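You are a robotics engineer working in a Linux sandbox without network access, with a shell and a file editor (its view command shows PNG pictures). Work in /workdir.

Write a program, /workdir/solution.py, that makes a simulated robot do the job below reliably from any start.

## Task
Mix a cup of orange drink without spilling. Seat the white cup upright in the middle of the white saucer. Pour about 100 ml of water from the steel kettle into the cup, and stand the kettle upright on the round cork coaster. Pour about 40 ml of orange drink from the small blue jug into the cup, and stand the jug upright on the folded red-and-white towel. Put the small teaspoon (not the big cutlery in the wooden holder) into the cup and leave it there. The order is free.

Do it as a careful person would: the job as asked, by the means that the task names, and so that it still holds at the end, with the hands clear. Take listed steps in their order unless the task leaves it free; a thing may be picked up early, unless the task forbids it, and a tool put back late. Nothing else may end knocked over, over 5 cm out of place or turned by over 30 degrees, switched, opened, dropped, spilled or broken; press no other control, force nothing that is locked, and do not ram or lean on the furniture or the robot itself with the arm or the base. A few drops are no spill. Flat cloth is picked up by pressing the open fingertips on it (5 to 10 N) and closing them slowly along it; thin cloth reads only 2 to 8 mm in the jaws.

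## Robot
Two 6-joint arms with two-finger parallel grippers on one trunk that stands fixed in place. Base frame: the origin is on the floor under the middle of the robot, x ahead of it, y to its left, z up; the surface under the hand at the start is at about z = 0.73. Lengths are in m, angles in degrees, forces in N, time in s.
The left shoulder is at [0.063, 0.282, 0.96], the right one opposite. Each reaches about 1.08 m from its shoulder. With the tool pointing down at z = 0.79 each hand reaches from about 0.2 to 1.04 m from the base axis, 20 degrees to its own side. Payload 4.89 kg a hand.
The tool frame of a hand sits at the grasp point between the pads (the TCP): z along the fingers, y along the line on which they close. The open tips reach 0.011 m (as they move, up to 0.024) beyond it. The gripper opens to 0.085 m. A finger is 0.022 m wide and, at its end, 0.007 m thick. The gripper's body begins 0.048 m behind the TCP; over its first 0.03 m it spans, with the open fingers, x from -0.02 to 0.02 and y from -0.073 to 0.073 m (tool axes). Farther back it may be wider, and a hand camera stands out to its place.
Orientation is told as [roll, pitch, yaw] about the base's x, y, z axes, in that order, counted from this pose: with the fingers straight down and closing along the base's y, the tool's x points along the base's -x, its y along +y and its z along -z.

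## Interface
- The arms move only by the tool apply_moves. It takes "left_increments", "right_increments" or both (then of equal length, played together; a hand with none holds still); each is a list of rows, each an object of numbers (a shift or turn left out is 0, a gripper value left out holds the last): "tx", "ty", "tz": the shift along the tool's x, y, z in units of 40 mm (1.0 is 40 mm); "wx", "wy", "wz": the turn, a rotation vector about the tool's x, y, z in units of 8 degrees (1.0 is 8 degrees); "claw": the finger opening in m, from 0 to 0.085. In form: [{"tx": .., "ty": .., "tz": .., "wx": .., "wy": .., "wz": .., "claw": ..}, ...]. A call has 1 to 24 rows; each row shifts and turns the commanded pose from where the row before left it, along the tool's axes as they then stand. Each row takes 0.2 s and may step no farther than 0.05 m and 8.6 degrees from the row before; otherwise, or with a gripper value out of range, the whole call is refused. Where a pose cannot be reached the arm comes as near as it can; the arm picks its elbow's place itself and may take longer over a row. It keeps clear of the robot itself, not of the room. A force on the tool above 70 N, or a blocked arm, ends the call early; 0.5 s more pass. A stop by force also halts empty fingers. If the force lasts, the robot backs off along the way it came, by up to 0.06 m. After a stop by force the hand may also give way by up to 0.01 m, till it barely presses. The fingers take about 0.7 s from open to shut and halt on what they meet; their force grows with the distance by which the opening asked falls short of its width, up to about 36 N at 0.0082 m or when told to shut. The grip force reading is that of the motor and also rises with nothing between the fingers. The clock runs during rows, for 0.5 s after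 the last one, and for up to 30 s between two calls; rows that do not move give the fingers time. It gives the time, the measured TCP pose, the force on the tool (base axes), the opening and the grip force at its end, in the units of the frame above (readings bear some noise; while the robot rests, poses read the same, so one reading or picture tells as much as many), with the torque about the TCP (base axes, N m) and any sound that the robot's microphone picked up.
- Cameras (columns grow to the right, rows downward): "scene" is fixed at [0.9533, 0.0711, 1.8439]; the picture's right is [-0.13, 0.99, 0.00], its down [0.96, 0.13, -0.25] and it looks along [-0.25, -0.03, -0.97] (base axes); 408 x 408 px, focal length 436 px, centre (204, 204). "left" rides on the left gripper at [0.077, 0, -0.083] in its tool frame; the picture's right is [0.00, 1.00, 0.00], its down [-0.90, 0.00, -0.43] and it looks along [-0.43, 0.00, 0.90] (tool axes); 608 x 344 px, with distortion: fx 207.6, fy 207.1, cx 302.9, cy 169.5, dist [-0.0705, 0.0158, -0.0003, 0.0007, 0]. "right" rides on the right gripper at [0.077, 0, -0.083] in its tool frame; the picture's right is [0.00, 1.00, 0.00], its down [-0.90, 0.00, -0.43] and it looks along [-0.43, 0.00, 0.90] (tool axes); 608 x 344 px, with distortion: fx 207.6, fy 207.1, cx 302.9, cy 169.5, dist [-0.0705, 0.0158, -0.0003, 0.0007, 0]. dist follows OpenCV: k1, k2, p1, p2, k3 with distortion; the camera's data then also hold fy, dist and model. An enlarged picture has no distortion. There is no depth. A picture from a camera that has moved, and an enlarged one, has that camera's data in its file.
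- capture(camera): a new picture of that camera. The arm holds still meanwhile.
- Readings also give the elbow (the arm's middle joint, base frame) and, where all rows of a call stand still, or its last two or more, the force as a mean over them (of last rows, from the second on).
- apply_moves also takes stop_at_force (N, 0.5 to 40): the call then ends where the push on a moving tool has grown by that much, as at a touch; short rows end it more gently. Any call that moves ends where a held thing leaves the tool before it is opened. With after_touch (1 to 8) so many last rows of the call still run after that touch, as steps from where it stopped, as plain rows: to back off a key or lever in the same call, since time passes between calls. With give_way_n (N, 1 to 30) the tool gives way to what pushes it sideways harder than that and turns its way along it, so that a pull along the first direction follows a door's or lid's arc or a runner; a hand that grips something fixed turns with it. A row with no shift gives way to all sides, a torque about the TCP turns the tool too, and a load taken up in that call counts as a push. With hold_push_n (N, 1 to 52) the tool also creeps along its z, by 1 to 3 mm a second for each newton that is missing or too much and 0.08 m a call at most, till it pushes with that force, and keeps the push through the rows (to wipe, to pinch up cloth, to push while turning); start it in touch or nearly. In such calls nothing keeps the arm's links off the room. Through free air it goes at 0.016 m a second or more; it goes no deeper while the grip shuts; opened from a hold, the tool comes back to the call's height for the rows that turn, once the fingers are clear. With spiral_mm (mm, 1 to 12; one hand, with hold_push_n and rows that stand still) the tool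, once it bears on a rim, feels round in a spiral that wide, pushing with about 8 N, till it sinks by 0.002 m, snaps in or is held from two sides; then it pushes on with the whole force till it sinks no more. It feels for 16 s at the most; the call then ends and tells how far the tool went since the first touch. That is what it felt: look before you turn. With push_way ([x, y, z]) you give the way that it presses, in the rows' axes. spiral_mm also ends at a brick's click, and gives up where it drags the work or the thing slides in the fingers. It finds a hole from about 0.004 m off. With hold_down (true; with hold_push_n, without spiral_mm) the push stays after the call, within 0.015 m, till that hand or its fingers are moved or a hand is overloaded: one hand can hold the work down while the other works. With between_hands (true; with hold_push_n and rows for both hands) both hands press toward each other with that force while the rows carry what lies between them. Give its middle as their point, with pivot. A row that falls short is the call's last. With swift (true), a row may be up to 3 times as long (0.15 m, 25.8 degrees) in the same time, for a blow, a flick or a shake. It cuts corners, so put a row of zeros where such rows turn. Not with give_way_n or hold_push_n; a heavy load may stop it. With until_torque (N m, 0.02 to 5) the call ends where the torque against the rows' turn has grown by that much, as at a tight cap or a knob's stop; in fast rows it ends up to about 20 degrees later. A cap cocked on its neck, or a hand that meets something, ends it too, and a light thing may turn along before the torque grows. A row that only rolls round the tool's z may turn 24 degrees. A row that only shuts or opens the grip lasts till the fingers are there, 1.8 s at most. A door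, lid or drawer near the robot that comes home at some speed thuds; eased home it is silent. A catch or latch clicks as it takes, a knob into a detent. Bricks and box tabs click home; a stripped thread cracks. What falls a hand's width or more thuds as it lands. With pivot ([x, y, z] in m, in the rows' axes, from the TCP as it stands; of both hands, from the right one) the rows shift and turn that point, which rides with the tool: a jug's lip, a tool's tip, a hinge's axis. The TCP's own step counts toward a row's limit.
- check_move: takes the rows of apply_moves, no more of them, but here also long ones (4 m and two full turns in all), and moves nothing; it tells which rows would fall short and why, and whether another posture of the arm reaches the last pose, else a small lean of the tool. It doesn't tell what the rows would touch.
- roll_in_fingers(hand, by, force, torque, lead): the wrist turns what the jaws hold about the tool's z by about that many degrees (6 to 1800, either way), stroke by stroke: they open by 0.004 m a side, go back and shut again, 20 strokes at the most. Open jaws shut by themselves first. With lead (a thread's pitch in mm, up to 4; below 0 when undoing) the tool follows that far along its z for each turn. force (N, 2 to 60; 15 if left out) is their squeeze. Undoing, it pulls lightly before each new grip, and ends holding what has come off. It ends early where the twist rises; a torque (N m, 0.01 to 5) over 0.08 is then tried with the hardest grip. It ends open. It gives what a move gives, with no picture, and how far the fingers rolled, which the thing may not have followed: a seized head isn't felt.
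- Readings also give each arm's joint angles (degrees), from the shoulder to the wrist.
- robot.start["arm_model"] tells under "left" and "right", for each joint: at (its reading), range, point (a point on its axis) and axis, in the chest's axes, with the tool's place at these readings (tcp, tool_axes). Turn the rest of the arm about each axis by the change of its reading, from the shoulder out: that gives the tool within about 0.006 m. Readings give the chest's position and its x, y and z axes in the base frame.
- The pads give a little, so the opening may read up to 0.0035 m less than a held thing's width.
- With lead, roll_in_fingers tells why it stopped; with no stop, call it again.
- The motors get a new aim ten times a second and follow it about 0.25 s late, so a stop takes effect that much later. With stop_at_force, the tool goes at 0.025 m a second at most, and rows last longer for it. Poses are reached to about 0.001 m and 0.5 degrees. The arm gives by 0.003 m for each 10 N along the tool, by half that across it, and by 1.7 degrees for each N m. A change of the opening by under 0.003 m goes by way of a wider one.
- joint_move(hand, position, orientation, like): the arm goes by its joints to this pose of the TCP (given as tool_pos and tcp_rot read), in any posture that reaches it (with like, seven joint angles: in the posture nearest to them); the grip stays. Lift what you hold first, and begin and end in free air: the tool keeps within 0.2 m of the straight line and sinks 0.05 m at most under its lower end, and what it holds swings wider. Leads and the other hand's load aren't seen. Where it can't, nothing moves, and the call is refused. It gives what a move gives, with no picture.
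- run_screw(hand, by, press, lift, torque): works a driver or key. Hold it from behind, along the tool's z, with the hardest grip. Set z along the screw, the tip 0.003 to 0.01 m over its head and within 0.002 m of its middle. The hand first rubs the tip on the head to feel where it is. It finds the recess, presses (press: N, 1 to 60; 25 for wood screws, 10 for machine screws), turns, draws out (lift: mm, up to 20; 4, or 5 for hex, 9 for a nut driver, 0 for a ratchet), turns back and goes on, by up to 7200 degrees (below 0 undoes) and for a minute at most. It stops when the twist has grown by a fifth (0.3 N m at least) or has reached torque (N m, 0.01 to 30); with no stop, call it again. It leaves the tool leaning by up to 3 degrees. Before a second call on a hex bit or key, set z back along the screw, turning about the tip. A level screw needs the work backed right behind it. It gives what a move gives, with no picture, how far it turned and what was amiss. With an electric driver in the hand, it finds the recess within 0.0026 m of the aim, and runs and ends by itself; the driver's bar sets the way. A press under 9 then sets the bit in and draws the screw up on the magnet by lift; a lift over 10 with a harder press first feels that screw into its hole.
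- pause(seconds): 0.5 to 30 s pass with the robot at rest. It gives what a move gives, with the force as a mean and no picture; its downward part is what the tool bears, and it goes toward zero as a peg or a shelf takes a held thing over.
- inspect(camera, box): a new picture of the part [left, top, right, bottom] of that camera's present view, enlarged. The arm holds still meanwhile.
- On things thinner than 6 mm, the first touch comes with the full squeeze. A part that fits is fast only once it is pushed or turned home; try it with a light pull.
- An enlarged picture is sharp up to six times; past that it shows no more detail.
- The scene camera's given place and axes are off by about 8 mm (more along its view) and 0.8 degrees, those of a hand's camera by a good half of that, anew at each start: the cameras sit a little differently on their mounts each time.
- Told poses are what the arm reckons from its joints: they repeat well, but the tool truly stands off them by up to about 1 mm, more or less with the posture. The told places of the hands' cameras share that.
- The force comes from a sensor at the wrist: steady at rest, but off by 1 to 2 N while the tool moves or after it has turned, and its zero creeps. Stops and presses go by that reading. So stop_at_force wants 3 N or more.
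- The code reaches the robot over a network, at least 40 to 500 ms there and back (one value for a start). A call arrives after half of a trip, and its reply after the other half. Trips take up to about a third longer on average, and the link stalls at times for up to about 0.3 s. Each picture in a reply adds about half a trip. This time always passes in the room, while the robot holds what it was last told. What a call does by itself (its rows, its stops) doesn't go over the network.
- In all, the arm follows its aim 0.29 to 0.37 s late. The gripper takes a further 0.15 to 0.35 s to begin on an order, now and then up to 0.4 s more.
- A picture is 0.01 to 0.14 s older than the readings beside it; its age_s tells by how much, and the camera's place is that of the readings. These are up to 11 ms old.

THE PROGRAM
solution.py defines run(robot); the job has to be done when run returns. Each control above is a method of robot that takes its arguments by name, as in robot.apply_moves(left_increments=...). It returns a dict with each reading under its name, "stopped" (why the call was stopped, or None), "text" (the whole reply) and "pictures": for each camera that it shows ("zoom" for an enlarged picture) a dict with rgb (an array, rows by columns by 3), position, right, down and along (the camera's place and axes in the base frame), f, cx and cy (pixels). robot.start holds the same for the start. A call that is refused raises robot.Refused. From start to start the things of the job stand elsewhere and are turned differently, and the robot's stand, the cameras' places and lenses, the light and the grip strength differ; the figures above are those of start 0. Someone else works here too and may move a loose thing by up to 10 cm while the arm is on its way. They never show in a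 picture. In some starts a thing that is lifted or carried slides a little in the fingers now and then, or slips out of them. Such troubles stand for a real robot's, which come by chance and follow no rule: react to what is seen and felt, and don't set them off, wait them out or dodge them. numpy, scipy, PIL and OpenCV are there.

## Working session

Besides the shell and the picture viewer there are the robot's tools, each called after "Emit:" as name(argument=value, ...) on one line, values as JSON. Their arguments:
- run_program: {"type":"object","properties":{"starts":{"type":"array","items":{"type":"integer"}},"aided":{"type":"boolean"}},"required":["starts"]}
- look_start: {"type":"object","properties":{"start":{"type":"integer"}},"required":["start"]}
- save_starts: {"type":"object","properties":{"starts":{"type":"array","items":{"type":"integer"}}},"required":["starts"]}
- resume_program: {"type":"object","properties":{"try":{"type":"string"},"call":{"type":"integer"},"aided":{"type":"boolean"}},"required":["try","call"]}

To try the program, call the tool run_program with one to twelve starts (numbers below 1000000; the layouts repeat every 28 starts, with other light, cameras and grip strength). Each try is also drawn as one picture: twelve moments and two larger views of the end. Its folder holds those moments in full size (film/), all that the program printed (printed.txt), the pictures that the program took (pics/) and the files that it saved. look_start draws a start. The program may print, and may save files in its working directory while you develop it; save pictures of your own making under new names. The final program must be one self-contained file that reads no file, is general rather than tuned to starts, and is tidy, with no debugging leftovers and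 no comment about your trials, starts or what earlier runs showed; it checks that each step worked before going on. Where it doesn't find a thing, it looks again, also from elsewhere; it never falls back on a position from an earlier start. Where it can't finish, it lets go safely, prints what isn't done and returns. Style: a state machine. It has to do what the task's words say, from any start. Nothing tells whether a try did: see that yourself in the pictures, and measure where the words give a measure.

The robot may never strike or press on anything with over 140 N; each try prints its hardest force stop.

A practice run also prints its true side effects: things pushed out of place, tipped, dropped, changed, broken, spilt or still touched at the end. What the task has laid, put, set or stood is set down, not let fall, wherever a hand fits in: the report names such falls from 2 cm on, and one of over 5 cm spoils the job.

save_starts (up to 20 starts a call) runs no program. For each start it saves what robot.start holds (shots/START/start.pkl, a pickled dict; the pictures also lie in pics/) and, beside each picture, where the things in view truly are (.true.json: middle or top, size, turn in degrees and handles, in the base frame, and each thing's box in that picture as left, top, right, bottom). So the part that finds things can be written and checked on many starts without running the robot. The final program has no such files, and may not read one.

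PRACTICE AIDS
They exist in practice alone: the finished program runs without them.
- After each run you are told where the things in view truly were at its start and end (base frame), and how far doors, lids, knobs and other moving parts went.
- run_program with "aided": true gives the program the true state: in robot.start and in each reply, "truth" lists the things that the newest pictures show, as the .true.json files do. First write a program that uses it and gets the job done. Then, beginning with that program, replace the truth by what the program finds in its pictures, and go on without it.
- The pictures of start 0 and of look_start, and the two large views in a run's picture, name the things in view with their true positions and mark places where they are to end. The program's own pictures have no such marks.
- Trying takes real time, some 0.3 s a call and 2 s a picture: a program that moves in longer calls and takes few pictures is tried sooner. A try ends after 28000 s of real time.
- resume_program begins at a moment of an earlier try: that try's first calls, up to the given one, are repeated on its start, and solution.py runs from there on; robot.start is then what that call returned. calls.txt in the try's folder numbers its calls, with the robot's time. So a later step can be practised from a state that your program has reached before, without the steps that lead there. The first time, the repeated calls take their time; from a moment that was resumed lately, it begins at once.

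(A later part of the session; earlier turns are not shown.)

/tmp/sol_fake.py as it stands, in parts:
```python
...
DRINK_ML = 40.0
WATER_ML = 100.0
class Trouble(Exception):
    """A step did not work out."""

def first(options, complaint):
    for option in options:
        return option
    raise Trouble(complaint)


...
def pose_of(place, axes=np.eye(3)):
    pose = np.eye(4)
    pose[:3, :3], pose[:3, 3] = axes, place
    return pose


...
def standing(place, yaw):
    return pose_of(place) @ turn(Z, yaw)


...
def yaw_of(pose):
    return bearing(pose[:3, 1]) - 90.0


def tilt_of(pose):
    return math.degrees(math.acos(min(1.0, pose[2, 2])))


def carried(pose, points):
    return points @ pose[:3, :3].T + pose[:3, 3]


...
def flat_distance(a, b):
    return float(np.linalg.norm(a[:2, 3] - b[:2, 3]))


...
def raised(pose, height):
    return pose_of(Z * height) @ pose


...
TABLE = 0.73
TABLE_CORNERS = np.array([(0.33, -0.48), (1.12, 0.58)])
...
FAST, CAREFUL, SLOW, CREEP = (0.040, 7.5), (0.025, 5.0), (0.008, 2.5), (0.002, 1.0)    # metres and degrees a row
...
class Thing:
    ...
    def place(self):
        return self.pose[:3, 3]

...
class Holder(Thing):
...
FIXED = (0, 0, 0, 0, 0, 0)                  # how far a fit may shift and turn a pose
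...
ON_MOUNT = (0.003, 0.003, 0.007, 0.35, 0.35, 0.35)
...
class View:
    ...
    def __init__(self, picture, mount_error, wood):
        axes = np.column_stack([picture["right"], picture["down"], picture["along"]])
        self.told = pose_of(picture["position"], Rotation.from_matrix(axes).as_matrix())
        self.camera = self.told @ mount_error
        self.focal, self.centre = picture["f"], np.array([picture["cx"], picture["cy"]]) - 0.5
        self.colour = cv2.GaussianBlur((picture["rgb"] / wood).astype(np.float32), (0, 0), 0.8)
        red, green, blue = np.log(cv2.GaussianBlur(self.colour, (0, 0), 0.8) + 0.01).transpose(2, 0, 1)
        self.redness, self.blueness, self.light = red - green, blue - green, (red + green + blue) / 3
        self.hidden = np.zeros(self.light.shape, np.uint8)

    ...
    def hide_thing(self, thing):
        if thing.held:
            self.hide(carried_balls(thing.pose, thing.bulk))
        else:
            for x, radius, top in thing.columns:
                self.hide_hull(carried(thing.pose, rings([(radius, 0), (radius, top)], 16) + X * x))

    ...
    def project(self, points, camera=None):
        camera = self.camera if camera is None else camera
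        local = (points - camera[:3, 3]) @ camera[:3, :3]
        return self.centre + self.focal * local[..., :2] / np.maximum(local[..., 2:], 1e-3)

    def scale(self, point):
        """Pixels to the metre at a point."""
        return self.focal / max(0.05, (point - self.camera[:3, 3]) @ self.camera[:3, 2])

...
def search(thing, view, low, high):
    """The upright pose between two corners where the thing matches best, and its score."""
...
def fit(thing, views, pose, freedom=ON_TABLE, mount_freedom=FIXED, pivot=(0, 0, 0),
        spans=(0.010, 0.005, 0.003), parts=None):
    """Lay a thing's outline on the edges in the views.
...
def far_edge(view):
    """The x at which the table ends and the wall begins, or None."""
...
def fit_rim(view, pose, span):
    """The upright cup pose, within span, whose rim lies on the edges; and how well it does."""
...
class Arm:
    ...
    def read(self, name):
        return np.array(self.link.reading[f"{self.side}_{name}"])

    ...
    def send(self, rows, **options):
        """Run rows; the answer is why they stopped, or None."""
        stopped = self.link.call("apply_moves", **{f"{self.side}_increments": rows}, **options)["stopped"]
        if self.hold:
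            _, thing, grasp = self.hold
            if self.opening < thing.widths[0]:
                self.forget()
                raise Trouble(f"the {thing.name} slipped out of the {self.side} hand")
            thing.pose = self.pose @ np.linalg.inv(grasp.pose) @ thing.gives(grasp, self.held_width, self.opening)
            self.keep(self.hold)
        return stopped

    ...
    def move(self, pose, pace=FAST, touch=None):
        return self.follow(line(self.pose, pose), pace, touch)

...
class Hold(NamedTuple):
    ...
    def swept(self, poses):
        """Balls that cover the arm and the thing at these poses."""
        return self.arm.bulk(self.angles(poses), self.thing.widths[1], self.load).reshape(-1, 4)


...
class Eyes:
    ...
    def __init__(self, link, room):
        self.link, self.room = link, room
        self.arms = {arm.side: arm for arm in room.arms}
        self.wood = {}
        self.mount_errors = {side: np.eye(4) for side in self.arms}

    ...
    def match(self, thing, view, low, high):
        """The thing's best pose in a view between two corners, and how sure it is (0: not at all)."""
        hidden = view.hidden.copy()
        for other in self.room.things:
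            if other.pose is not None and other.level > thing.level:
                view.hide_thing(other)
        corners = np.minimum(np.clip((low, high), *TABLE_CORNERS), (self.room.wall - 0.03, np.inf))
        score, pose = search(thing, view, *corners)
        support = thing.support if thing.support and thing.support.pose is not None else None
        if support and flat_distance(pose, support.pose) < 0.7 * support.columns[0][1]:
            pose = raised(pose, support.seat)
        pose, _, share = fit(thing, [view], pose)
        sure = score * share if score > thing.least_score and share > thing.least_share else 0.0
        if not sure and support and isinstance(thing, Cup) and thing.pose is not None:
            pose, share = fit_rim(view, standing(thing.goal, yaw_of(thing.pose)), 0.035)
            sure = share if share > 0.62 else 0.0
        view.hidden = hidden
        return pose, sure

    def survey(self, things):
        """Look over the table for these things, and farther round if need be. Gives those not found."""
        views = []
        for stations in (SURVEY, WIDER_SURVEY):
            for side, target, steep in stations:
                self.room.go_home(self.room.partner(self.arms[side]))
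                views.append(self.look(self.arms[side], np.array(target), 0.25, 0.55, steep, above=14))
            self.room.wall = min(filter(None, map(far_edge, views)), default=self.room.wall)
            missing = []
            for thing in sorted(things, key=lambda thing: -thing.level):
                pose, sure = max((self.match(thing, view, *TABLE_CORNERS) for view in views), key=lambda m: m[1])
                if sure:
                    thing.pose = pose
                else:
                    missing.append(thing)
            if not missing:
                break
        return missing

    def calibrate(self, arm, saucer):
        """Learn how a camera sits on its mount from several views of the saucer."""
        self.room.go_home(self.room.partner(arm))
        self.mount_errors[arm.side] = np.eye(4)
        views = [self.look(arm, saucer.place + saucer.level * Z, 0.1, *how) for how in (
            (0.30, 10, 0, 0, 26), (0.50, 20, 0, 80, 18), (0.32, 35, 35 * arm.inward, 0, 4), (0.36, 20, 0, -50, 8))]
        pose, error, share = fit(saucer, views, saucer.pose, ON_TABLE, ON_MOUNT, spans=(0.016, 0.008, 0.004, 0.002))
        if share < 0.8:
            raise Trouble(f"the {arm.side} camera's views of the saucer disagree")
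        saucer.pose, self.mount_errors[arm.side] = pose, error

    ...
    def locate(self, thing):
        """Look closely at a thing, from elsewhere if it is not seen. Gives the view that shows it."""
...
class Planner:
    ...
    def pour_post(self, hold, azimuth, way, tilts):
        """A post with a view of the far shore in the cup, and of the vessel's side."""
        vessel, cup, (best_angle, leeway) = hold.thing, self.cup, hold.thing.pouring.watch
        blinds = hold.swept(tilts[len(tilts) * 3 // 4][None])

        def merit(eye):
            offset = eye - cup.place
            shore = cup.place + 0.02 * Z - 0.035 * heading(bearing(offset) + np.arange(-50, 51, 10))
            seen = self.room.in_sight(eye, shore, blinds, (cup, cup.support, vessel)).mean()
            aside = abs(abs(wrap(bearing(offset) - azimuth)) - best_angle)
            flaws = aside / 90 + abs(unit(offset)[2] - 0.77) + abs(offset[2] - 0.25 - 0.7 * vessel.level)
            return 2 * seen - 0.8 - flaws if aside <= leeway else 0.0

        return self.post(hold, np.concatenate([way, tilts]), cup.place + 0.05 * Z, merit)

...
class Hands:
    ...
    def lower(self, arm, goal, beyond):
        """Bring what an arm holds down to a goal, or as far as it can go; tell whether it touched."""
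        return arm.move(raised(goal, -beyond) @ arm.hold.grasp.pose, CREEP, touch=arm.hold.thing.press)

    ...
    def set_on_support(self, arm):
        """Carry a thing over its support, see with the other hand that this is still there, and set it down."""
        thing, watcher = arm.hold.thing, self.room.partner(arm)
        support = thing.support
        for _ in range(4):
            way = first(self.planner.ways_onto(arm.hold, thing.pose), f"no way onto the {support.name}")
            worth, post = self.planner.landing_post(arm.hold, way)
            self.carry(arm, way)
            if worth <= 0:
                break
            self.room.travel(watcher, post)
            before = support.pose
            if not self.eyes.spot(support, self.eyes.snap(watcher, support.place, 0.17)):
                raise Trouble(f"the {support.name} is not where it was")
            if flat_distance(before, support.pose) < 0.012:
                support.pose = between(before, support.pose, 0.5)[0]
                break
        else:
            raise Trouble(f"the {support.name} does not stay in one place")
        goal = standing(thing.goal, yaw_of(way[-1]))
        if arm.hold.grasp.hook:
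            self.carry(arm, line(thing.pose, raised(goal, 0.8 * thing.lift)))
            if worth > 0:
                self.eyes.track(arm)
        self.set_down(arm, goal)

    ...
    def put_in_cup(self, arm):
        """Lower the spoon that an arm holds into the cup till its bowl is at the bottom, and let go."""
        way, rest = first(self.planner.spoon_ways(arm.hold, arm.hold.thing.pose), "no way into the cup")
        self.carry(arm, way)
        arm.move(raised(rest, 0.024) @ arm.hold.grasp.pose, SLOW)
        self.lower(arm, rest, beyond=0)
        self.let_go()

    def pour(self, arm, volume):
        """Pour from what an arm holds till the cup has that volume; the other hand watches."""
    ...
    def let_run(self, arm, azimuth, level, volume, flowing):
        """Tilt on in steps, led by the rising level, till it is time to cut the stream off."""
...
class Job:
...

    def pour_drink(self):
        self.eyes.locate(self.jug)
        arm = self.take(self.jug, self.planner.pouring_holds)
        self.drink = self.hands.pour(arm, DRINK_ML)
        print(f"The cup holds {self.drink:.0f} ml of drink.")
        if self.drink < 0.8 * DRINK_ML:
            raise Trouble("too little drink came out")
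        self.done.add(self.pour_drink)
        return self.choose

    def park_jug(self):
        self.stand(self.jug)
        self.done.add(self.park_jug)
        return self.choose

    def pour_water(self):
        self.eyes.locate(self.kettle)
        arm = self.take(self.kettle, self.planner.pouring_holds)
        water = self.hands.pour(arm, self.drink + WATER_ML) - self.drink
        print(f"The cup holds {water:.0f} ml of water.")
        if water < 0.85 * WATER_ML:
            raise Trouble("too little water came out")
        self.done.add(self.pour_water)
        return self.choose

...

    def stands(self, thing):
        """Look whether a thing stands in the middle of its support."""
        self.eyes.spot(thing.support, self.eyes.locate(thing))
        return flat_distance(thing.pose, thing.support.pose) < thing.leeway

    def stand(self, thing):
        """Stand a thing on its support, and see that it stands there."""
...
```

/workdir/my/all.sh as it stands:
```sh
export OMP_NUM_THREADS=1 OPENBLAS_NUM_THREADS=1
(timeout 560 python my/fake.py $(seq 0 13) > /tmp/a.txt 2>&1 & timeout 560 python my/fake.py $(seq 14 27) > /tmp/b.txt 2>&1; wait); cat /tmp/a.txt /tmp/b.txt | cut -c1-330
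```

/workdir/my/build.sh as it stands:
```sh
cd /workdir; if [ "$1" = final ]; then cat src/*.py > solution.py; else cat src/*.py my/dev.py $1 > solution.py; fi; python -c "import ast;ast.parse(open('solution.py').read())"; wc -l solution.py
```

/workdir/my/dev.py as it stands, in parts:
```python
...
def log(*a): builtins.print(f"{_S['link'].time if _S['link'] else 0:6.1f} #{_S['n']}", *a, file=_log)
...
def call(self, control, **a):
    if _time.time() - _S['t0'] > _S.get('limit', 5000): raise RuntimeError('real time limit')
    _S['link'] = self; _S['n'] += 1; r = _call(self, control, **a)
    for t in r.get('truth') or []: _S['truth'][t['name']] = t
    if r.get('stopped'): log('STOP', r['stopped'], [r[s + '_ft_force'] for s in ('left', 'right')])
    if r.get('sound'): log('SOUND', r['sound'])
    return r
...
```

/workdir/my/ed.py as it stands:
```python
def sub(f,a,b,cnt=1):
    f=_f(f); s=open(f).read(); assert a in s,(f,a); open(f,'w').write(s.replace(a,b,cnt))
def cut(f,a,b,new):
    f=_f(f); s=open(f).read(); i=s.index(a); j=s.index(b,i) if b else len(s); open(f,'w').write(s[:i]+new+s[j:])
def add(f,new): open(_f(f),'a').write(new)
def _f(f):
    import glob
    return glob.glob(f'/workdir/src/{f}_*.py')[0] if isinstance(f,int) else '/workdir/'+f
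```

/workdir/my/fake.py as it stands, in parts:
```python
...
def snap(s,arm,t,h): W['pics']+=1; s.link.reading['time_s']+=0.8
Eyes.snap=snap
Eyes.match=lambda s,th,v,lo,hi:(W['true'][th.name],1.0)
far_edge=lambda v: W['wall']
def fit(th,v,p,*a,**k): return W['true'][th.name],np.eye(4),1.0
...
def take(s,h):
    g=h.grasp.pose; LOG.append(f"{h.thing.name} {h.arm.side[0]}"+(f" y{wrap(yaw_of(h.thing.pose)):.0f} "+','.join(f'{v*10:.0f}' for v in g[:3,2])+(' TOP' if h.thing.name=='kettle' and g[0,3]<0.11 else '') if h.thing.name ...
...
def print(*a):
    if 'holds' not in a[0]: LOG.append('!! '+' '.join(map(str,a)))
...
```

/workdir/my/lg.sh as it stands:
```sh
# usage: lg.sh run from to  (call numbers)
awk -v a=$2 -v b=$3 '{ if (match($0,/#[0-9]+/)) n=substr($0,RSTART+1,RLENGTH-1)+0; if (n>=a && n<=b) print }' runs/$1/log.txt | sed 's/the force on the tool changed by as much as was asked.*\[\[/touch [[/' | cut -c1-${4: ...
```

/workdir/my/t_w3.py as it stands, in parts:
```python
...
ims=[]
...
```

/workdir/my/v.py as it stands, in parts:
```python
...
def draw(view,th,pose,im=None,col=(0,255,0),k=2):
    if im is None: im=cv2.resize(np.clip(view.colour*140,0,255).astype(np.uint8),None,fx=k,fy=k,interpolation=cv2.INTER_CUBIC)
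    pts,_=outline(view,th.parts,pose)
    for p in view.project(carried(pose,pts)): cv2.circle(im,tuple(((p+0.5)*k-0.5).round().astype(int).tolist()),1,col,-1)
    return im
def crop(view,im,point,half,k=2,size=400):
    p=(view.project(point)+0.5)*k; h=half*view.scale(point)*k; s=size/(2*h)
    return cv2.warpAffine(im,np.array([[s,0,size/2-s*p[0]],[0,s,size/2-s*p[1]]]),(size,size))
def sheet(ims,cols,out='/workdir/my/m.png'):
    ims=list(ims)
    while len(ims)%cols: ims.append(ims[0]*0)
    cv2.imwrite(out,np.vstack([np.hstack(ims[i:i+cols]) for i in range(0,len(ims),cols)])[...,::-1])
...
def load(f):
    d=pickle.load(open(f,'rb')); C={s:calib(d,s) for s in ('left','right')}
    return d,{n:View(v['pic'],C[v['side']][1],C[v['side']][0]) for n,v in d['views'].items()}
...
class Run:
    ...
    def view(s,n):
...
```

View /workdir/my/m.png

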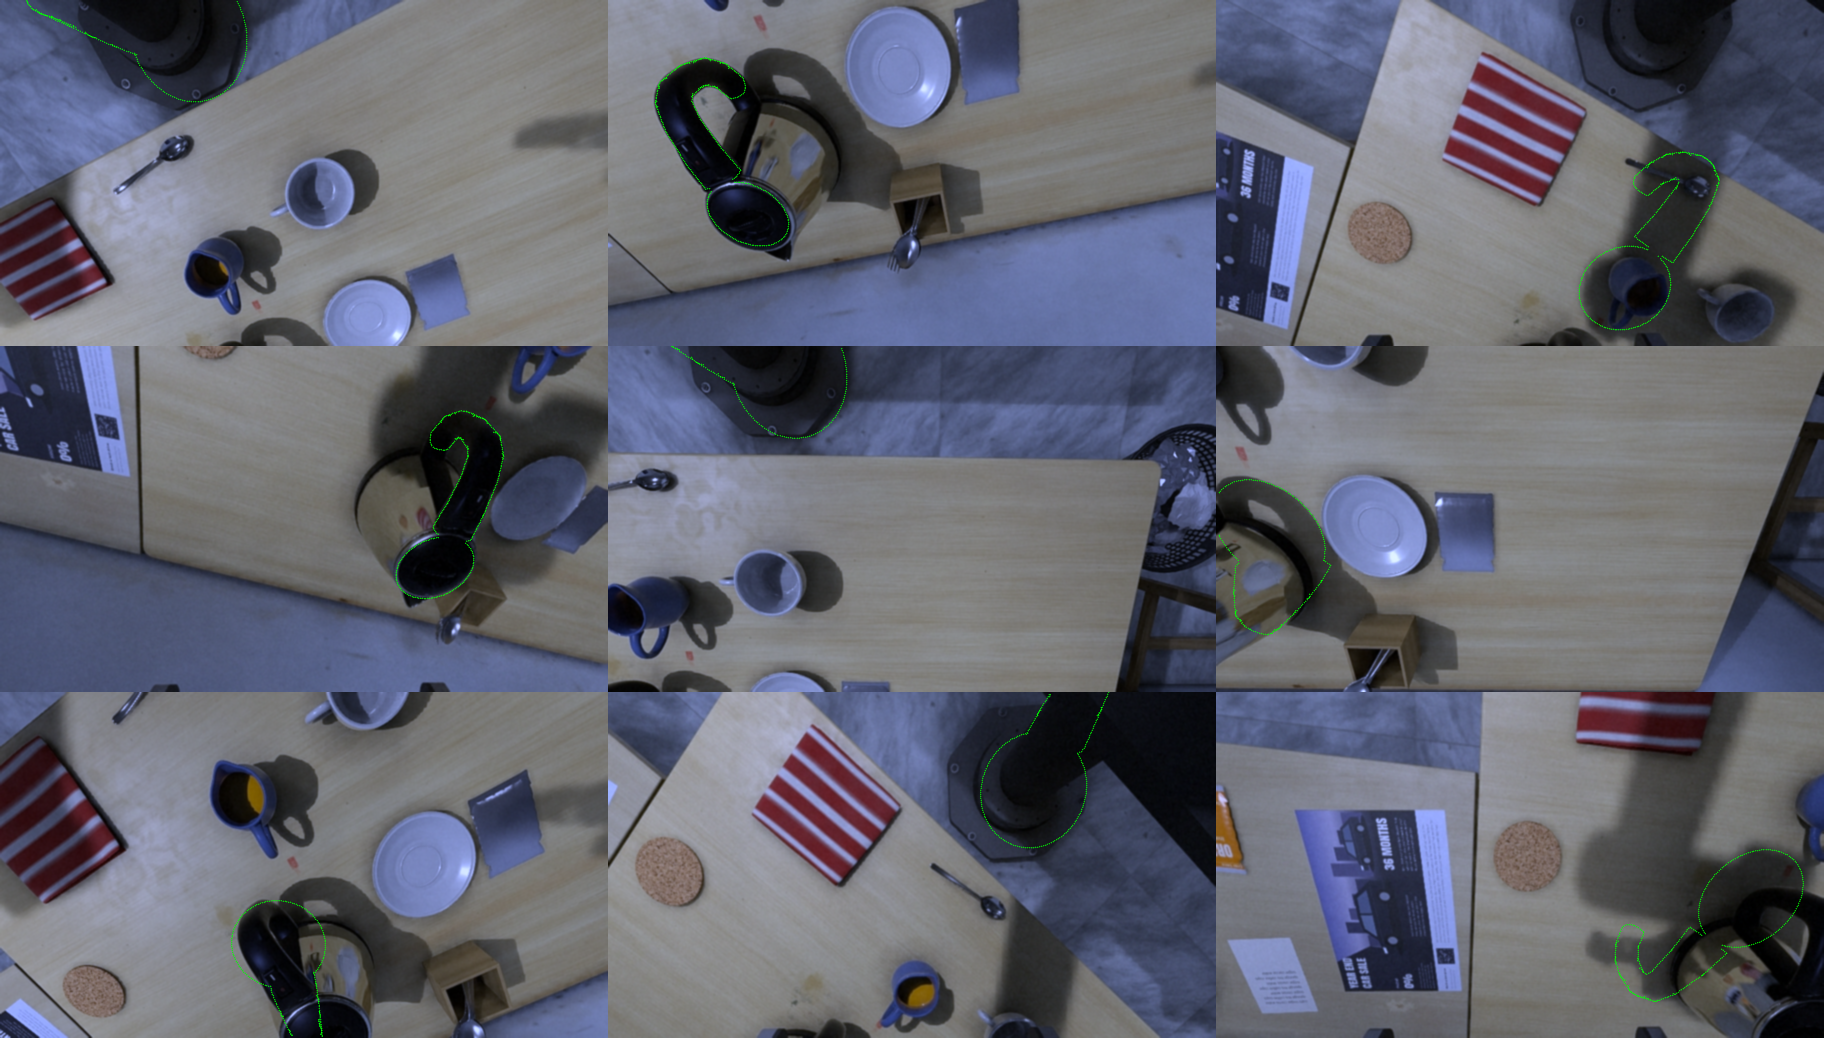

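```bash
cd /workdir; cat > my/t_sv.py <<'E'
exec(open('my/v.py').read())
holder=Holder(); rows=[]
ds=sorted(glob.glob('runs/02[01]*'))
for d in ds[int(sys.argv[1])::2]:
    r=Run(d); tr={}
    for m in r.meta[:12]:
        for k,P in m['true'].items():
            if P is not None: tr.setdefault(k,P)
    for m in r.meta[:4]:
        v=r.view(m['n']); h0=v.hidden.copy()
        for th in (kettle,jug,cup,saucer,towel,spoon,coaster):
            if th.name not in tr: continue
            T=tr[th.name].copy(); T=standing((*T[:2,3],TABLE),yaw_of(T))
            sc,p=search(th,v,TABLE_CORNERS[0],np.array([1.07,0.58])); q,_,sh=fit(th,[v],p); q2,_,sh2=fit(th,[v],p,mount_freedom=ON_MOUNT)
            rows.append((d,m['n'],th.name,sc,sh,sh2,flat_distance(q,T),flat_distance(q2,T)))
            th.pose=T; v.hide_thing(th)
pickle.dump(rows,open(f'/tmp/sv{sys.argv[1]}.pkl','wb'))
E
export OMP_NUM_THREADS=1 OPENBLAS_NUM_THREADS=1; (python my/t_sv.py 0 & python my/t_sv.py 1; wait); python - <<'E'
import pickle,numpy as np,itertools
rows=pickle.load(open('/tmp/sv0.pkl','rb'))+pickle.load(open('/tmp/sv1.pkl','rb'))
for name in dict.fromkeys(r[2] for r in rows):
    R=[r for r in rows if r[2]==name]; best={}
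    for r in R:
        if r[6]<0.035 and r[3]*r[4]>best.get(r[0],(0,0,0))[0]*best.get(r[0],(0,0,0))[1]: best[r[0]]=r[3:6]
    b=sorted(best.values(),key=lambda t:t[0]*t[1])[:4]; f=sorted((r[3:6] for r in R if r[6]>0.05),key=lambda t:-t[0]*t[1])[:4]
    print(name,len(best),'worst true',np.round(b,2).tolist(),'\n     best false',np.round(f,2).tolist())
E
```

```text
kettle 24 worst true [[0.69, 0.42, 0.75], [0.69, 0.48, 0.8], [0.82, 0.5, 0.83], [0.75, 0.55, 0.73]] 
     best false [[0.34, 0.31, 0.29], [0.37, 0.25, 0.25], [0.31, 0.29, 0.27], [0.34, 0.26, 0.28]]
jug 24 worst true [[0.75, 0.6, 0.79], [0.68, 0.69, 0.87], [0.57, 0.83, 0.95], [0.77, 0.64, 0.71]] 
     best false [[0.42, 0.21, 0.22], [0.25, 0.31, 0.29], [0.24, 0.21, 0.19], [0.4, 0.13, 0.13]]
cup 24 worst true [[0.53, 0.84, 0.77], [0.97, 0.63, 0.93], [0.96, 0.64, 0.92], [0.81, 0.9, 0.99]] 
     best false [[0.67, 0.39, 0.38], [0.73, 0.36, 0.31], [0.56, 0.42, 0.43], [0.6, 0.38, 0.42]]
saucer 24 worst true [[0.94, 0.65, 1.0], [0.7, 0.98, 1.0], [0.99, 0.75, 1.0], [0.99, 0.82, 1.0]] 
     best false [[0.39, 0.27, 0.27], [0.4, 0.25, 0.25], [0.4, 0.24, 0.26], [0.39, 0.24, 0.26]]
towel 24 worst true [[0.83, 0.42, 0.52], [0.82, 0.42, 0.49], [0.71, 0.52, 0.53], [0.81, 0.46, 0.48]] 
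     best false [[0.23, 0.0, 0.0], [0.24, 0.0, 0.0], [0.22, 0.0, 0.0], [0.23, 0.0, 0.0]]
teaspoon 23 worst true [[0.53, 0.48, 0.54], [0.48, 0.58, 0.66], [0.54, 0.55, 0.64], [0.5, 0.6, 0.6]] 
     best false [[0.47, 0.6, 0.57], [0.46, 0.47, 0.42], [0.45, 0.41, 0.39], [0.46, 0.37, 0.38]]
coaster 24 worst true [[0.98, 0.49, 0.94], [0.97, 0.69, 1.0], [0.96, 0.77, 0.95], [0.8, 0.99, 1.0]] 
     best false [[0.09, 0.35, 0.35], [0.1, 0.29, 0.23], [0.08, 0.3, 0.3], [0.13, 0.15, 0.13]]
```

```bash
cd /workdir; cat > my/t_s.py <<'E'
exec(open('my/v.py').read())
rows=pickle.load(open('/tmp/sv0.pkl','rb'))+pickle.load(open('/tmp/sv1.pkl','rb'))
R=[r for r in rows if r[2]=='teaspoon']; ims=[]
f=sorted((r for r in R if r[6]>0.05),key=lambda r:-r[3]*r[4])[:4]
best={}
for r in R:
    if r[6]<0.035 and (r[0] not in best or r[3]*r[4]>best[r[0]][3]*best[r[0]][4]): best[r[0]]=r
t=sorted(best.values(),key=lambda r:r[3]*r[4])[:4]
print({r[0] for r in R}-set(best), {r[0] for r in rows}-{r[0] for r in R})
for r in f+t:
    run=Run(r[0]); v=run.view(r[1]); tr={}
    for m in run.meta[:12]:
        for k,P in m['true'].items():
            if P is not None: tr.setdefault(k,P)
    for th in (kettle,jug,cup,saucer,towel): th.pose=standing((*tr[th.name][:2,3],TABLE),yaw_of(tr[th.name])); v.hide_thing(th)
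    sc,p=search(spoon,v,TABLE_CORNERS[0],np.array([1.07,0.58])); q,_,sh=fit(spoon,[v],p); print(r[:2],round(sc,2),round(sh,2),q[:2,3])
    ims.append(crop(v,draw(v,spoon,q),q[:3,3],0.13))
sheet(ims,4)
E
python my/t_s.py
```

```text
{'runs/021_start52'} set()
('runs/020_start21', 8) 0.47 0.6 [0.64 0.21]
('runs/021_start52', 5) 0.46 0.47 [ 0.95 -0.47]
('runs/020_start11', 5) 0.45 0.41 [ 0.95 -0.48]
('runs/021_start34', 5) 0.46 0.37 [ 0.9  -0.43]
('runs/021_start29', 3) 0.53 0.48 [0.47 0.11]
('runs/020_start11', 3) 0.48 0.58 [0.44 0.12]
('runs/021_start40', 3) 0.54 0.55 [ 0.46 -0.09]
('runs/020_start9', 8) 0.5 0.6 [0.52 0.13]
```

View /workdir/my/m.png

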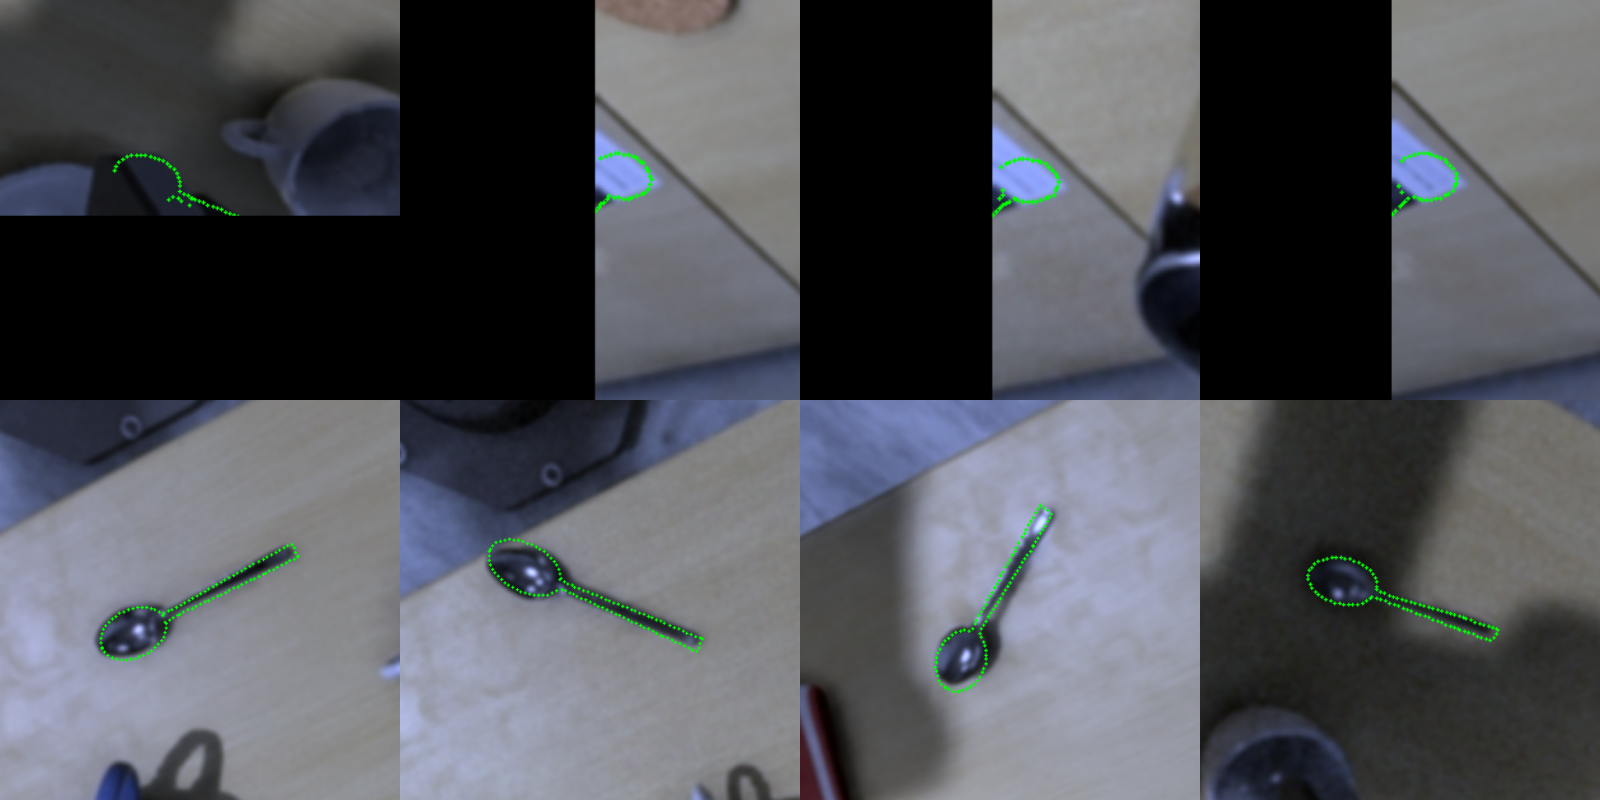

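```bash
cd /workdir; for s in 41 46 48 49 51 28 29 30 34 40 52 53; do echo -n "$s: "; grep gauge runs/021_start$s/log.txt | sed 's/.*rim//' | sort -n | awk '{a[NR]=$1} END{print a[1],a[2],a[int(NR/2)+1],a[NR]}'; done; awk '/pour_drink ====/{f=1} f' runs/021_start34/log.txt | grep -E "gauge|find_rim|dose" | head -22 | cut -c1-100; cat > my/t_s.py <<'E'
exec(open('my/v.py').read())
r=Run('021_start34'); ims=[]
ns=[m['n'] for m in r.meta if 160<m['n']<185 and abs(m['target'][2]-0.78)<0.002]
for n in ns[::2][-3:]+ns[-1:]:
    v=r.view(n); P=v.m['poses']['cup'][0]; print(n,fit_rim(v,P,0.0012)[1],fit_rim(v,pose_of((0.006,0,0))@P,0.0012)[1],fit_rim(v,pose_of((0.02,0,0))@P,0.0012)[1],fit_rim(v,pose_of((0.06,0,0))@P,0.0012)[1])
    im=cv2.resize(np.clip(v.colour*200,0,255).astype(np.uint8),None,fx=2,fy=2); hid=cv2.resize(v.hidden,None,fx=2,fy=2,interpolation=cv2.INTER_NEAREST)>0
    im[hid]=(im[hid]*0.7+np.array([70,0,0])).astype(np.uint8)
    ims.append(crop(v,im,P[:3,3]+Z*0.045,0.07))
sheet(ims,4)
E
python my/t_s.py
```

```text
41:    
46: 0.65 0.67 0.89 0.93
48: 0.77 0.77 0.85 0.97
49: 0.68 0.72 0.79 0.88
51: 0.88 0.88 0.93 1.00
28: 0.65 0.72 0.86 0.96
29: 0.73 0.75 0.84 0.90
30: 0.70 0.74 0.91 0.96
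34: 0.54 0.57 0.82 0.96
40: 0.81 0.81 0.87 0.94
52: 0.87 0.87 0.94 0.96
53: 0.88 0.93 0.98 1.00
 293.5 #111 find_rim rim0.90 cup [0.823 0.221 0.735] y-27 t0.0 err[1 5 0] dy-6.4 true_t0.0
 358.2 #149 find_rim rim0.77 cup [0.823 0.221 0.735] y-27 t0.0 err[1 6 0] dy-6.4 true_t0.0
 358.2 #149 dose az -96 eye [-0.14  -0.243  0.49 ]
 361.8 #151 gauge 0.0 ml rim0.76
 364.0 #154 gauge 0.0 ml rim0.74
 366.5 #157 gauge 0.0 ml rim0.74
 368.8 #160 gauge 0.0 ml rim0.75
 371.1 #163 gauge 0.0 ml rim0.69
 373.6 #166 gauge 2.1 ml rim0.62
 376.0 #169 gauge 23.9 ml rim0.57
 381.7 #172 gauge 7.9 ml rim0.75
 383.8 #175 gauge 7.8 ml rim0.67
 386.4 #178 gauge 7.8 ml rim0.61
 388.9 #181 gauge 6.6 ml rim0.54
 537.3 #234 find_rim rim0.99 cup [0.826 0.22  0.735] y-27 t0.0 err[4 4 0] dy-6.4 true_t0.0
 561.7 #248 find_rim rim0.96 cup [0.826 0.22  0.735] y-27 t0.0 err[4 5 0] dy-6.4 true_t0.0
 561.7 #248 dose az -96 eye [-0.337 -0.198  0.398]
 565.1 #250 gauge 25.2 ml rim0.96
 567.5 #253 gauge 25.2 ml rim0.95
 570.0 #256 gauge 25.2 ml rim0.94
 572.3 #259 gauge 25.2 ml rim0.92
 574.6 #262 gauge 25.2 ml rim0.92
169 0.5717401504516602 0.5523792505264282 0.4892231225967407 0.34881433844566345
175 0.6653878688812256 0.6490216851234436 0.5025485754013062 0.40717431902885437
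181 0.53658127784729 0.5283375978469849 0.4698322117328644 0.34473884105682373
184 0.3992252051830292 0.3789997100830078 0.3636830747127533 0.3326388895511627
```

View /workdir/my/m.png

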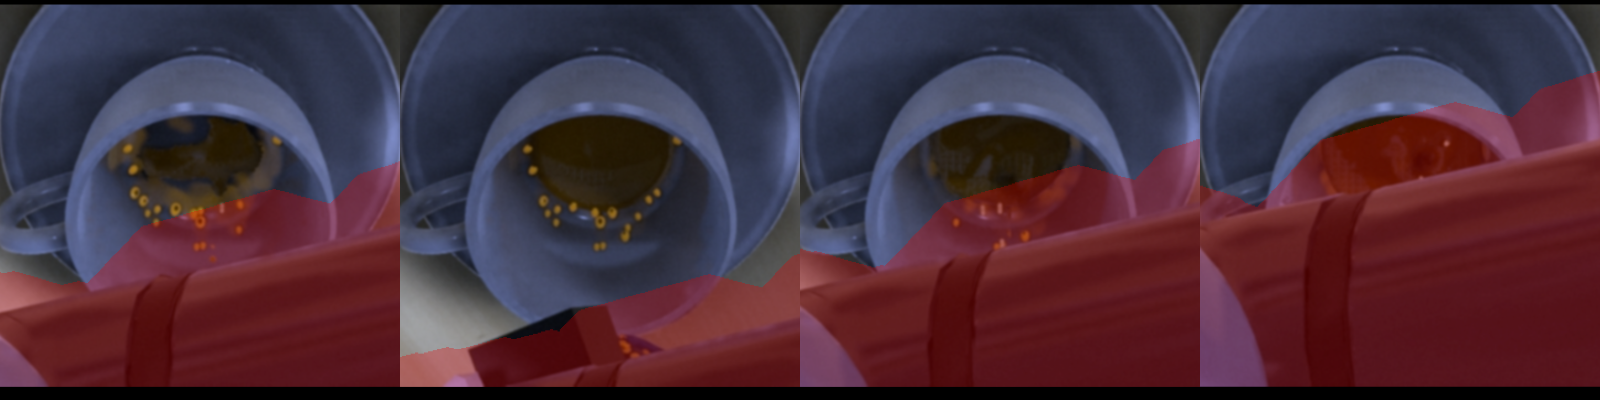

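```bash
cd /workdir; python - <<'E'
import glob,re
for d in sorted(glob.glob('runs/02[01]*')):
    L=open(d+'/log.txt').read().splitlines(); out=[]; cur=None; cut=False; hist=[]
    for l in L:
        if ' dose ' in l: cur=[]; out.append(cur); hist=[]
        m=re.match(r'\s*([\d.]+) #\d+ gauge (\S+) ml',l)
        if m and cur is not None:
            if cut: cur.append(f"({','.join(hist[-3:])})->{m[2]}"); cut=False
            hist.append(m[2].split('.')[0])
        if 'tip -8.0' in l: cut=True
    print(d[9:],' || '.join(' '.join(c) for c in out))
E
```

```text
start11 (5,13,27)->35.3 (35,35,39)->38.9 || (78,89,107)->131.9
start13 
start14 (12,14,24)->36.1 || (110,115,133)->145.1
start16 (9,22,32)->39.5 || (78,99,119)->140.5
start18 (4,13,24)->33.8 (34,33,40)->40.1 ||  ||  ||  || 
start19 (8,12,24)->27.1 (27,31,36)->35.8 (35,36,42)->41.2 || (73,90,111)->130.9 (131,130,137)->130.7 (130,130,140)->134.7
start21 (13,14,26)->32.9 (33,33,36)->35.5 (35,35,42)->40.7 || (96,108,125)->134.2
start23 (10,14,34)->29.7 (29,32,37)->37.2 || (59,75,109)->131.4
start3 (20,25,33)->40.6 || (83,99,121)->139.6
start7 (13,16,27)->33.1 (32,32,38)->36.8 || (103,110,120)->137.5
start8 (21,27,37)->44.0 || (47,85,112)->123.8 (130,130,139)->133.6 (133,133,143)->137.4
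start9 (4,12,26)->34.3 (34,34,42)->41.1 || (58,72,104)->129.7 (129,129,138)->132.7 (132,132,140)->133.5
start28 (0,0,18)->23.9 (23,30,35)->37.0 || (69,90,115)->136.8
start29 (0,0,16)->19.9 (19,18,31)->32.6 (32,32,35)->34.4 (33,34,37)->35.2 || (76,85,105)->129.1
start30 (11,17,26)->36.2 || (108,113,123)->139.3
start34 (0,2,23)->7.9 || (25,30,35)->35.5 (35,35,39)->38.8 || (77,87,113)->135.7
start40 (7,17,31)->34.0 (34,33,38)->38.0 || (90,105,118)->136.6
start41 
start46 (24,29,33)->46.2 || (78,97,116)->132.7 (133,132,141)->134.5 (134,134,142)->134.7 (135,135,142)->134.8
start48 (17,25,32)->40.5 || (91,103,120)->129.2 (129,130,136)->137.0
start49 (14,22,29)->37.2 || (62,87,111)->134.1
start51 (20,26,34)->36.9 || (83,98,116)->129.9
start52 (0,1,17)->31.6 (31,31,36)->36.6
start53 (18,23,36)->43.2 || (46,76,102)->120.3 (128,131,139)->139.1
```

```bash
cd /workdir; python - <<'E'
exec(open('my/ed.py').read())
# uncalibrated cameras get some freedom; cut-off shapes count less
sub(30,'''        self.camera = self.told @ mount_error
''','''        self.camera = self.told if mount_error is None else self.told @ mount_error
        self.mount_freedom = ON_MOUNT if mount_error is None else FIXED
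''')
sub(30,'''    def scale(self, point):''','''    def framed(self, points):
        """The share of these points that lie within the picture."""
        pixels = self.project(points)
        return ((pixels >= 0) & (pixels < self.light.shape[::-1])).all(1).mean()

    def scale(self, point):''')
sub(60,"self.mount_errors = {side: np.eye(4) for side in self.arms}","self.mount_errors = dict.fromkeys(self.arms)")
sub(60,"        self.mount_errors[arm.side] = np.eye(4)\n","        self.mount_errors[arm.side] = None\n")
sub(60,'''        pose, _, share = fit(thing, [view], pose)
        sure =''','''        pose, _, share = fit(thing, [view], pose, mount_freedom=view.mount_freedom)
        share *= view.framed(carried(pose, np.concatenate(thing.parts))) ** 2
        sure =''')
# the wall lies behind every thing
sub(60,'''        if sure:
            thing.pose = pose
        return sure > 0
''','''        if sure:
            thing.pose = pose
            self.room.wall = max(self.room.wall, thing.place[0] + thing.columns[0][1] + 0.006)
        return sure > 0
''')
# the cup must be in sight at every tilt at which it flows
sub(70,'''        blinds = hold.swept(tilts[len(tilts) * 3 // 4][None])
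''','''        blinds = hold.swept(np.array([pose for pose in tilts if tilt_of(pose) > vessel.pouring.flowing - 5])[::2])
''')
sub(80,'''        for _ in range(4):
            if level > 0.96 * volume - 2.5:
                break
            level = self.let_run(arm, azimuth, level, volume, flowing)
''','''        for swell in (1.02, 1.07, 1.12, 1.17):      # a stream makes the level read high
            if level > 0.96 * volume - 2.5:
                break
            level = self.let_run(arm, azimuth, level, swell * volume, flowing)
''')
# the spoon may be lifted out of the fingers as it meets the cup
sub(10,'''

def first(options''','''

class Slip(Trouble):
    """A thing has left the hand."""


def first(options''')
sub(40,'raise Trouble(f"the {thing.name} slipped out','raise Slip(f"the {thing.name} slipped out')
sub(80,'''        arm.move(raised(rest, 0.024) @ arm.hold.grasp.pose, SLOW)
        self.lower(arm, rest, beyond=0)
''','''        with suppress(Slip):        # as its bowl meets the cup, the handle may leave the fingertips
            arm.move(raised(rest, 0.024) @ arm.hold.grasp.pose, SLOW)
            self.lower(arm, rest, beyond=0)
''')
cut(90,'''    def pour_drink(self):''','''    def park_jug''','''    def pour_drink(self):
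        self.drink = self.pour(self.jug, DRINK_ML, self.attempts[self.pour_drink])
        print(f"The cup holds {self.drink:.0f} ml of drink.")
        if self.drink < 0.8 * DRINK_ML:
            raise Trouble("too little drink came out")
        self.done.add(self.pour_drink)
        return self.choose

''')
sub(90,'''        self.eyes.locate(self.kettle)
        arm = self.take(self.kettle, self.planner.pouring_holds)
        water = self.hands.pour(arm, self.drink + WATER_ML) - self.drink
''','''        water = self.pour(self.kettle, self.drink + WATER_ML, self.attempts[self.pour_water]) - self.drink
''')
sub(90,'''    def stands(self, thing):''','''    def pour(self, vessel, volume, failures):
        """Fill the cup to a volume. After two failures, the vessel is tried from its support."""
        if failures == 2:
            self.stand(vessel)
        self.eyes.locate(vessel)
        return self.hands.pour(self.take(vessel, self.planner.pouring_holds), volume)

    def stands(self, thing):''')
s=open('my/dev.py').read(); s=s.replace("_S.get('limit', 5000)","_S.get('limit', 5800)"); open('my/dev.py','w').write(s)
s=open('my/fake.py').read()
s=s.replace("Eyes.snap=snap","Eyes.snap=snap\nWALLERR=float(os.environ.get('WALLERR',0))").replace("far_edge=lambda v: W['wall']","far_edge=lambda v: W['wall']-WALLERR")
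open('my/fake.py','w').write(s)
E
WALLERR=0.012 ERR=3 bash my/all.sh
```

```text
0: cpu 15 sim 618 pics 176 calls 180 | cup l; jug l y82 -3,-0,-10; az-96 eye-24/44/0.40; kettle r y-12 5,2,-8 TOP; kettle r y-57 0,10,0; az96 eye54/36/0.39; teaspoon l
1: cpu 27 sim 600 pics 155 calls 174 | cup l; jug l y140 -3,-0,-10; az0 eye-90/43/0.29; kettle l y14 5,-2,-8; kettle l y44 -0,-10,-0; az-84 eye-51/36/0.39; teaspoon l
2: cpu 110 sim 583 pics 158 calls 169 | cup l; jug l y-46 -0,-0,-10; jug l y-76 -3,-0,-10; az-36 eye-54/29/0.49; kettle r y161 -0,-10,-0; az0 eye60/36/0.39; teaspoon l
3: cpu 20 sim 540 pics 154 calls 153 | cup l; jug l y43 -3,-0,-10; az12 eye-87/43/0.29; kettle r y-69 0,10,0; az132 eye48/36/0.39; teaspoon l
4: cpu 19 sim 547 pics 151 calls 159 | cup l; jug l y-152 -3,-0,-10; az24 eye-99/43/0.29; kettle r y91 -0,-10,-0; az0 eye60/28/0.36; teaspoon l
5: cpu 28 sim 508 pics 134 calls 147 | cup l; jug l y24 -3,-0,-10; az0 eye-90/44/0.34; kettle r y110 -0,-10,-0; az0 eye60/36/0.39; teaspoon l
6: cpu 67 sim 575 pics 153 calls 165 | cup l; jug r y-25 -0,-0,-10; jug l y35 -3,-0,-10; az-96 eye6/44/0.40; kettle r y-79 0,10,0; az84 eye51/36/0.39; teaspoon l
7: cpu 15 sim 528 pics 133 calls 156 | cup l; jug l y138 -3,-0,-10; az36 eye-96/43/0.29; kettle r y95 -0,-10,-0; az-12 eye72/43/0.29; teaspoon l
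8: cpu 14 sim 520 pics 140 calls 152 | cup l; jug l y59 -3,-0,-10; az-60 eye-90/44/0.34; kettle r y88 -0,-10,-0; az0 eye60/35/0.33; teaspoon l
9: cpu 30 sim 626 pics 177 calls 182 | cup l; jug r y-83 -0,-0,-10; jug l y-128 -3,-0,-10; az-108 eye18/44/0.40; kettle r y-101 0,10,0; az84 eye51/36/0.39; teaspoon l
10: cpu 22 sim 564 pics 150 calls 163 | cup l; jug l y-131 -3,-0,-10; az48 eye-123/44/0.34; kettle r y89 2,-6,-8; kettle r y119 -0,-10,-0; az-12 eye87/36/0.39; teaspoon l
11: cpu 13 sim 586 pics 166 calls 168 | cup l; jug l y1 -3,-0,-10; az-108 eye18/44/0.40; kettle r y-13 5,2,-8 TOP; kettle r y-73 0,10,0; az84 eye51/36/0.39; teaspoon l
12: cpu 16 sim 596 pics 154 calls 171 | cup l; jug l y-110 -3,-0,-10; az-132 eye42/44/0.34; kettle r y-15 5,0,-9 TOP; kettle r y-60 0,10,0; az84 eye51/36/0.39; teaspoon r
13: cpu 13 sim 625 pics 182 calls 185 | cup r; jug l y167 -3,-0,-10; az-120 eye30/44/0.40; kettle r y-95 0,10,0; az84 eye51/36/0.39; teaspoon l
14: cpu 19 sim 559 pics 157 calls 164 | cup l; jug l y-93 -3,-0,-10; az-60 eye-60/29/0.49; kettle r y125 -0,-10,-0; az0 eye60/28/0.36; teaspoon l
15: cpu 25 sim 556 pics 155 calls 158 | cup l; jug l y-72 -3,-0,-10; az0 eye-90/35/0.33; kettle r y-23 5,2,-8 TOP; kettle r y-68 0,10,0; az132 eye48/36/0.39; teaspoon l
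16: cpu 13 sim 567 pics 154 calls 162 | cup l; jug l y-98 -3,-0,-10; az-108 eye18/44/0.40; kettle r y-103 0,10,0; az84 eye51/36/0.39; teaspoon l
17: cpu 19 sim 605 pics 170 calls 177 | cup l; jug l y-58 -3,-0,-10; az-60 eye-60/29/0.49; kettle r y97 -0,-10,-0; az0 eye60/28/0.36; teaspoon l
18: cpu 10 sim 579 pics 170 calls 170 | cup l; jug l y-146 -3,-0,-10; az-96 eye-24/44/0.40; kettle r y-94 0,10,0; az96 eye54/36/0.39; teaspoon l
19: cpu 20 sim 630 pics 141 calls 174 | cup l; jug l y19 -3,-0,-10; az36 eye-111/43/0.29; !! pour_water: no pinch can turn the kettle x5; !! park_kettle: no pinch can turn the kettle x5; teaspoon l FAIL
20: cpu 45 sim 560 pics 140 calls 155 | cup l; jug l y-1 -0,-0,-10; jug l y14 -3,-0,-10; az12 eye-102/44/0.40; kettle l y-174 0,2,-10; kettle r y-99 0,10,0; az84 eye51/36/0.39; teaspoon l
21: cpu 18 sim 595 pics 163 calls 178 | cup l; jug r y-176 -3,-0,-10; az-48 eye108/43/0.29; kettle r y-12 3,0,-10; kettle r y-57 0,10,0; az108 eye-48/36/0.39; teaspoon l
22: cpu 30 sim 587 pics 156 calls 165 | cup l; jug r y-33 -0,-0,-10; jug l y-18 -3,-0,-10; az12 eye-87/43/0.29; kettle r y-95 0,0,-10; kettle r y-110 0,10,0; az84 eye51/36/0.39; teaspoon l
23: cpu 14 sim 497 pics 133 calls 142 | cup l; jug r y151 -3,-0,-10; az120 eye60/44/0.40; kettle r y-80 0,10,0; az132 eye48/36/0.39; teaspoon l
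24: cpu 24 sim 582 pics 154 calls 168 | cup l; jug l y25 -3,-0,-10; az-108 eye18/44/0.40; kettle r y-173 -3,0,-9; kettle r y-113 0,10,0; az84 eye51/36/0.39; teaspoon l
25: cpu 21 sim 541 pics 153 calls 157 | cup l; jug r y-83 -3,-0,-10; az132 eye-87/43/0.29; kettle r y-40 5,2,-8 TOP; kettle r y-70 0,10,0; az144 eye51/36/0.39; teaspoon l
26: cpu 19 sim 591 pics 168 calls 177 | cup l; jug l y-95 -3,-0,-10; az-60 eye-75/37/0.45; kettle r y132 -0,-10,-0; az0 eye60/28/0.36; teaspoon l
27: cpu 18 sim 513 pics 137 calls 145 | cup l; jug l y39 -3,-0,-10; az0 eye-90/44/0.34; kettle r y-75 0,10,0; az132 eye48/36/0.39; teaspoon l
```

```bash
cd /workdir; cat > my/t_w.py <<'E'
exec(open('my/v.py').read())
W=pickle.load(open('my/walls.pkl','rb')); out=[]
for d in sorted(glob.glob('runs/02[01]*'),key=lambda d:int(d.split('start')[1])%28):
    r=Run(d); n=int(d.split('start')[1]); mount={}
    for m in r.meta: mount[m['side']]=m['mount']
    a=[];b=[]
    for m in r.meta[:4]:
        v=r.view(m['n']); e=far_edge(v); v.camera=v.told@mount[m['side']]; f=far_edge(v)
        if e: a.append(round(e*1000)); b.append(round(f*1000) if f else None)
    print(n%28,n,round(W[n%28][0]*1000),a,b)
E
python my/t_w.py
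```

```text
0 28 1100 [1097, 1103] [1103, 1109]
1 29 1112 [1106, 1094] [1097, 1097]
2 30 1103 [1100, 1103] [1097, 1097]
3 3 1094 [1109, 1094] [1094, 1100]
6 34 1040 [1049, 1049] [1055, 1058]
7 7 1103 [1094, 1091] [1094, 1097]
8 8 1073 [1052, 1061] [1055, 1055]
9 9 1106 [1109, 1100] [1103, 1100]
11 11 1103 [1106, 1103] [1103, 1103]
12 40 1110 [1094, 1094] [1103, 1097]
13 41 1082 [1094, 1109] [1103, 1106]
13 13 1082 [1100, 1085] [1097, 1097]
14 14 1062 [1052, 1052] [1052, 1052]
16 16 1103 [1100, 1094] [1103, 1106]
18 46 1085 [1100, 1103] [1106, 1103]
18 18 1085 [1109, 1094] [1100, 1100]
19 19 1114 [1154, 1148] [1154, 1151]
20 48 1100 [1109, 1106] [1100, 1097]
21 21 1043 [1052, 1043] [1046, 1052]
21 49 1043 [1064, 1061] [1055, 1055]
23 23 1097 [1100, 1103] [1106, 1100]
23 51 1097 [1103, 1097] [1106, 1100]
24 52 1113 [1109, 1112] [1103, 1103]
25 53 1094 [1103, 1100] [1103, 1100]
```

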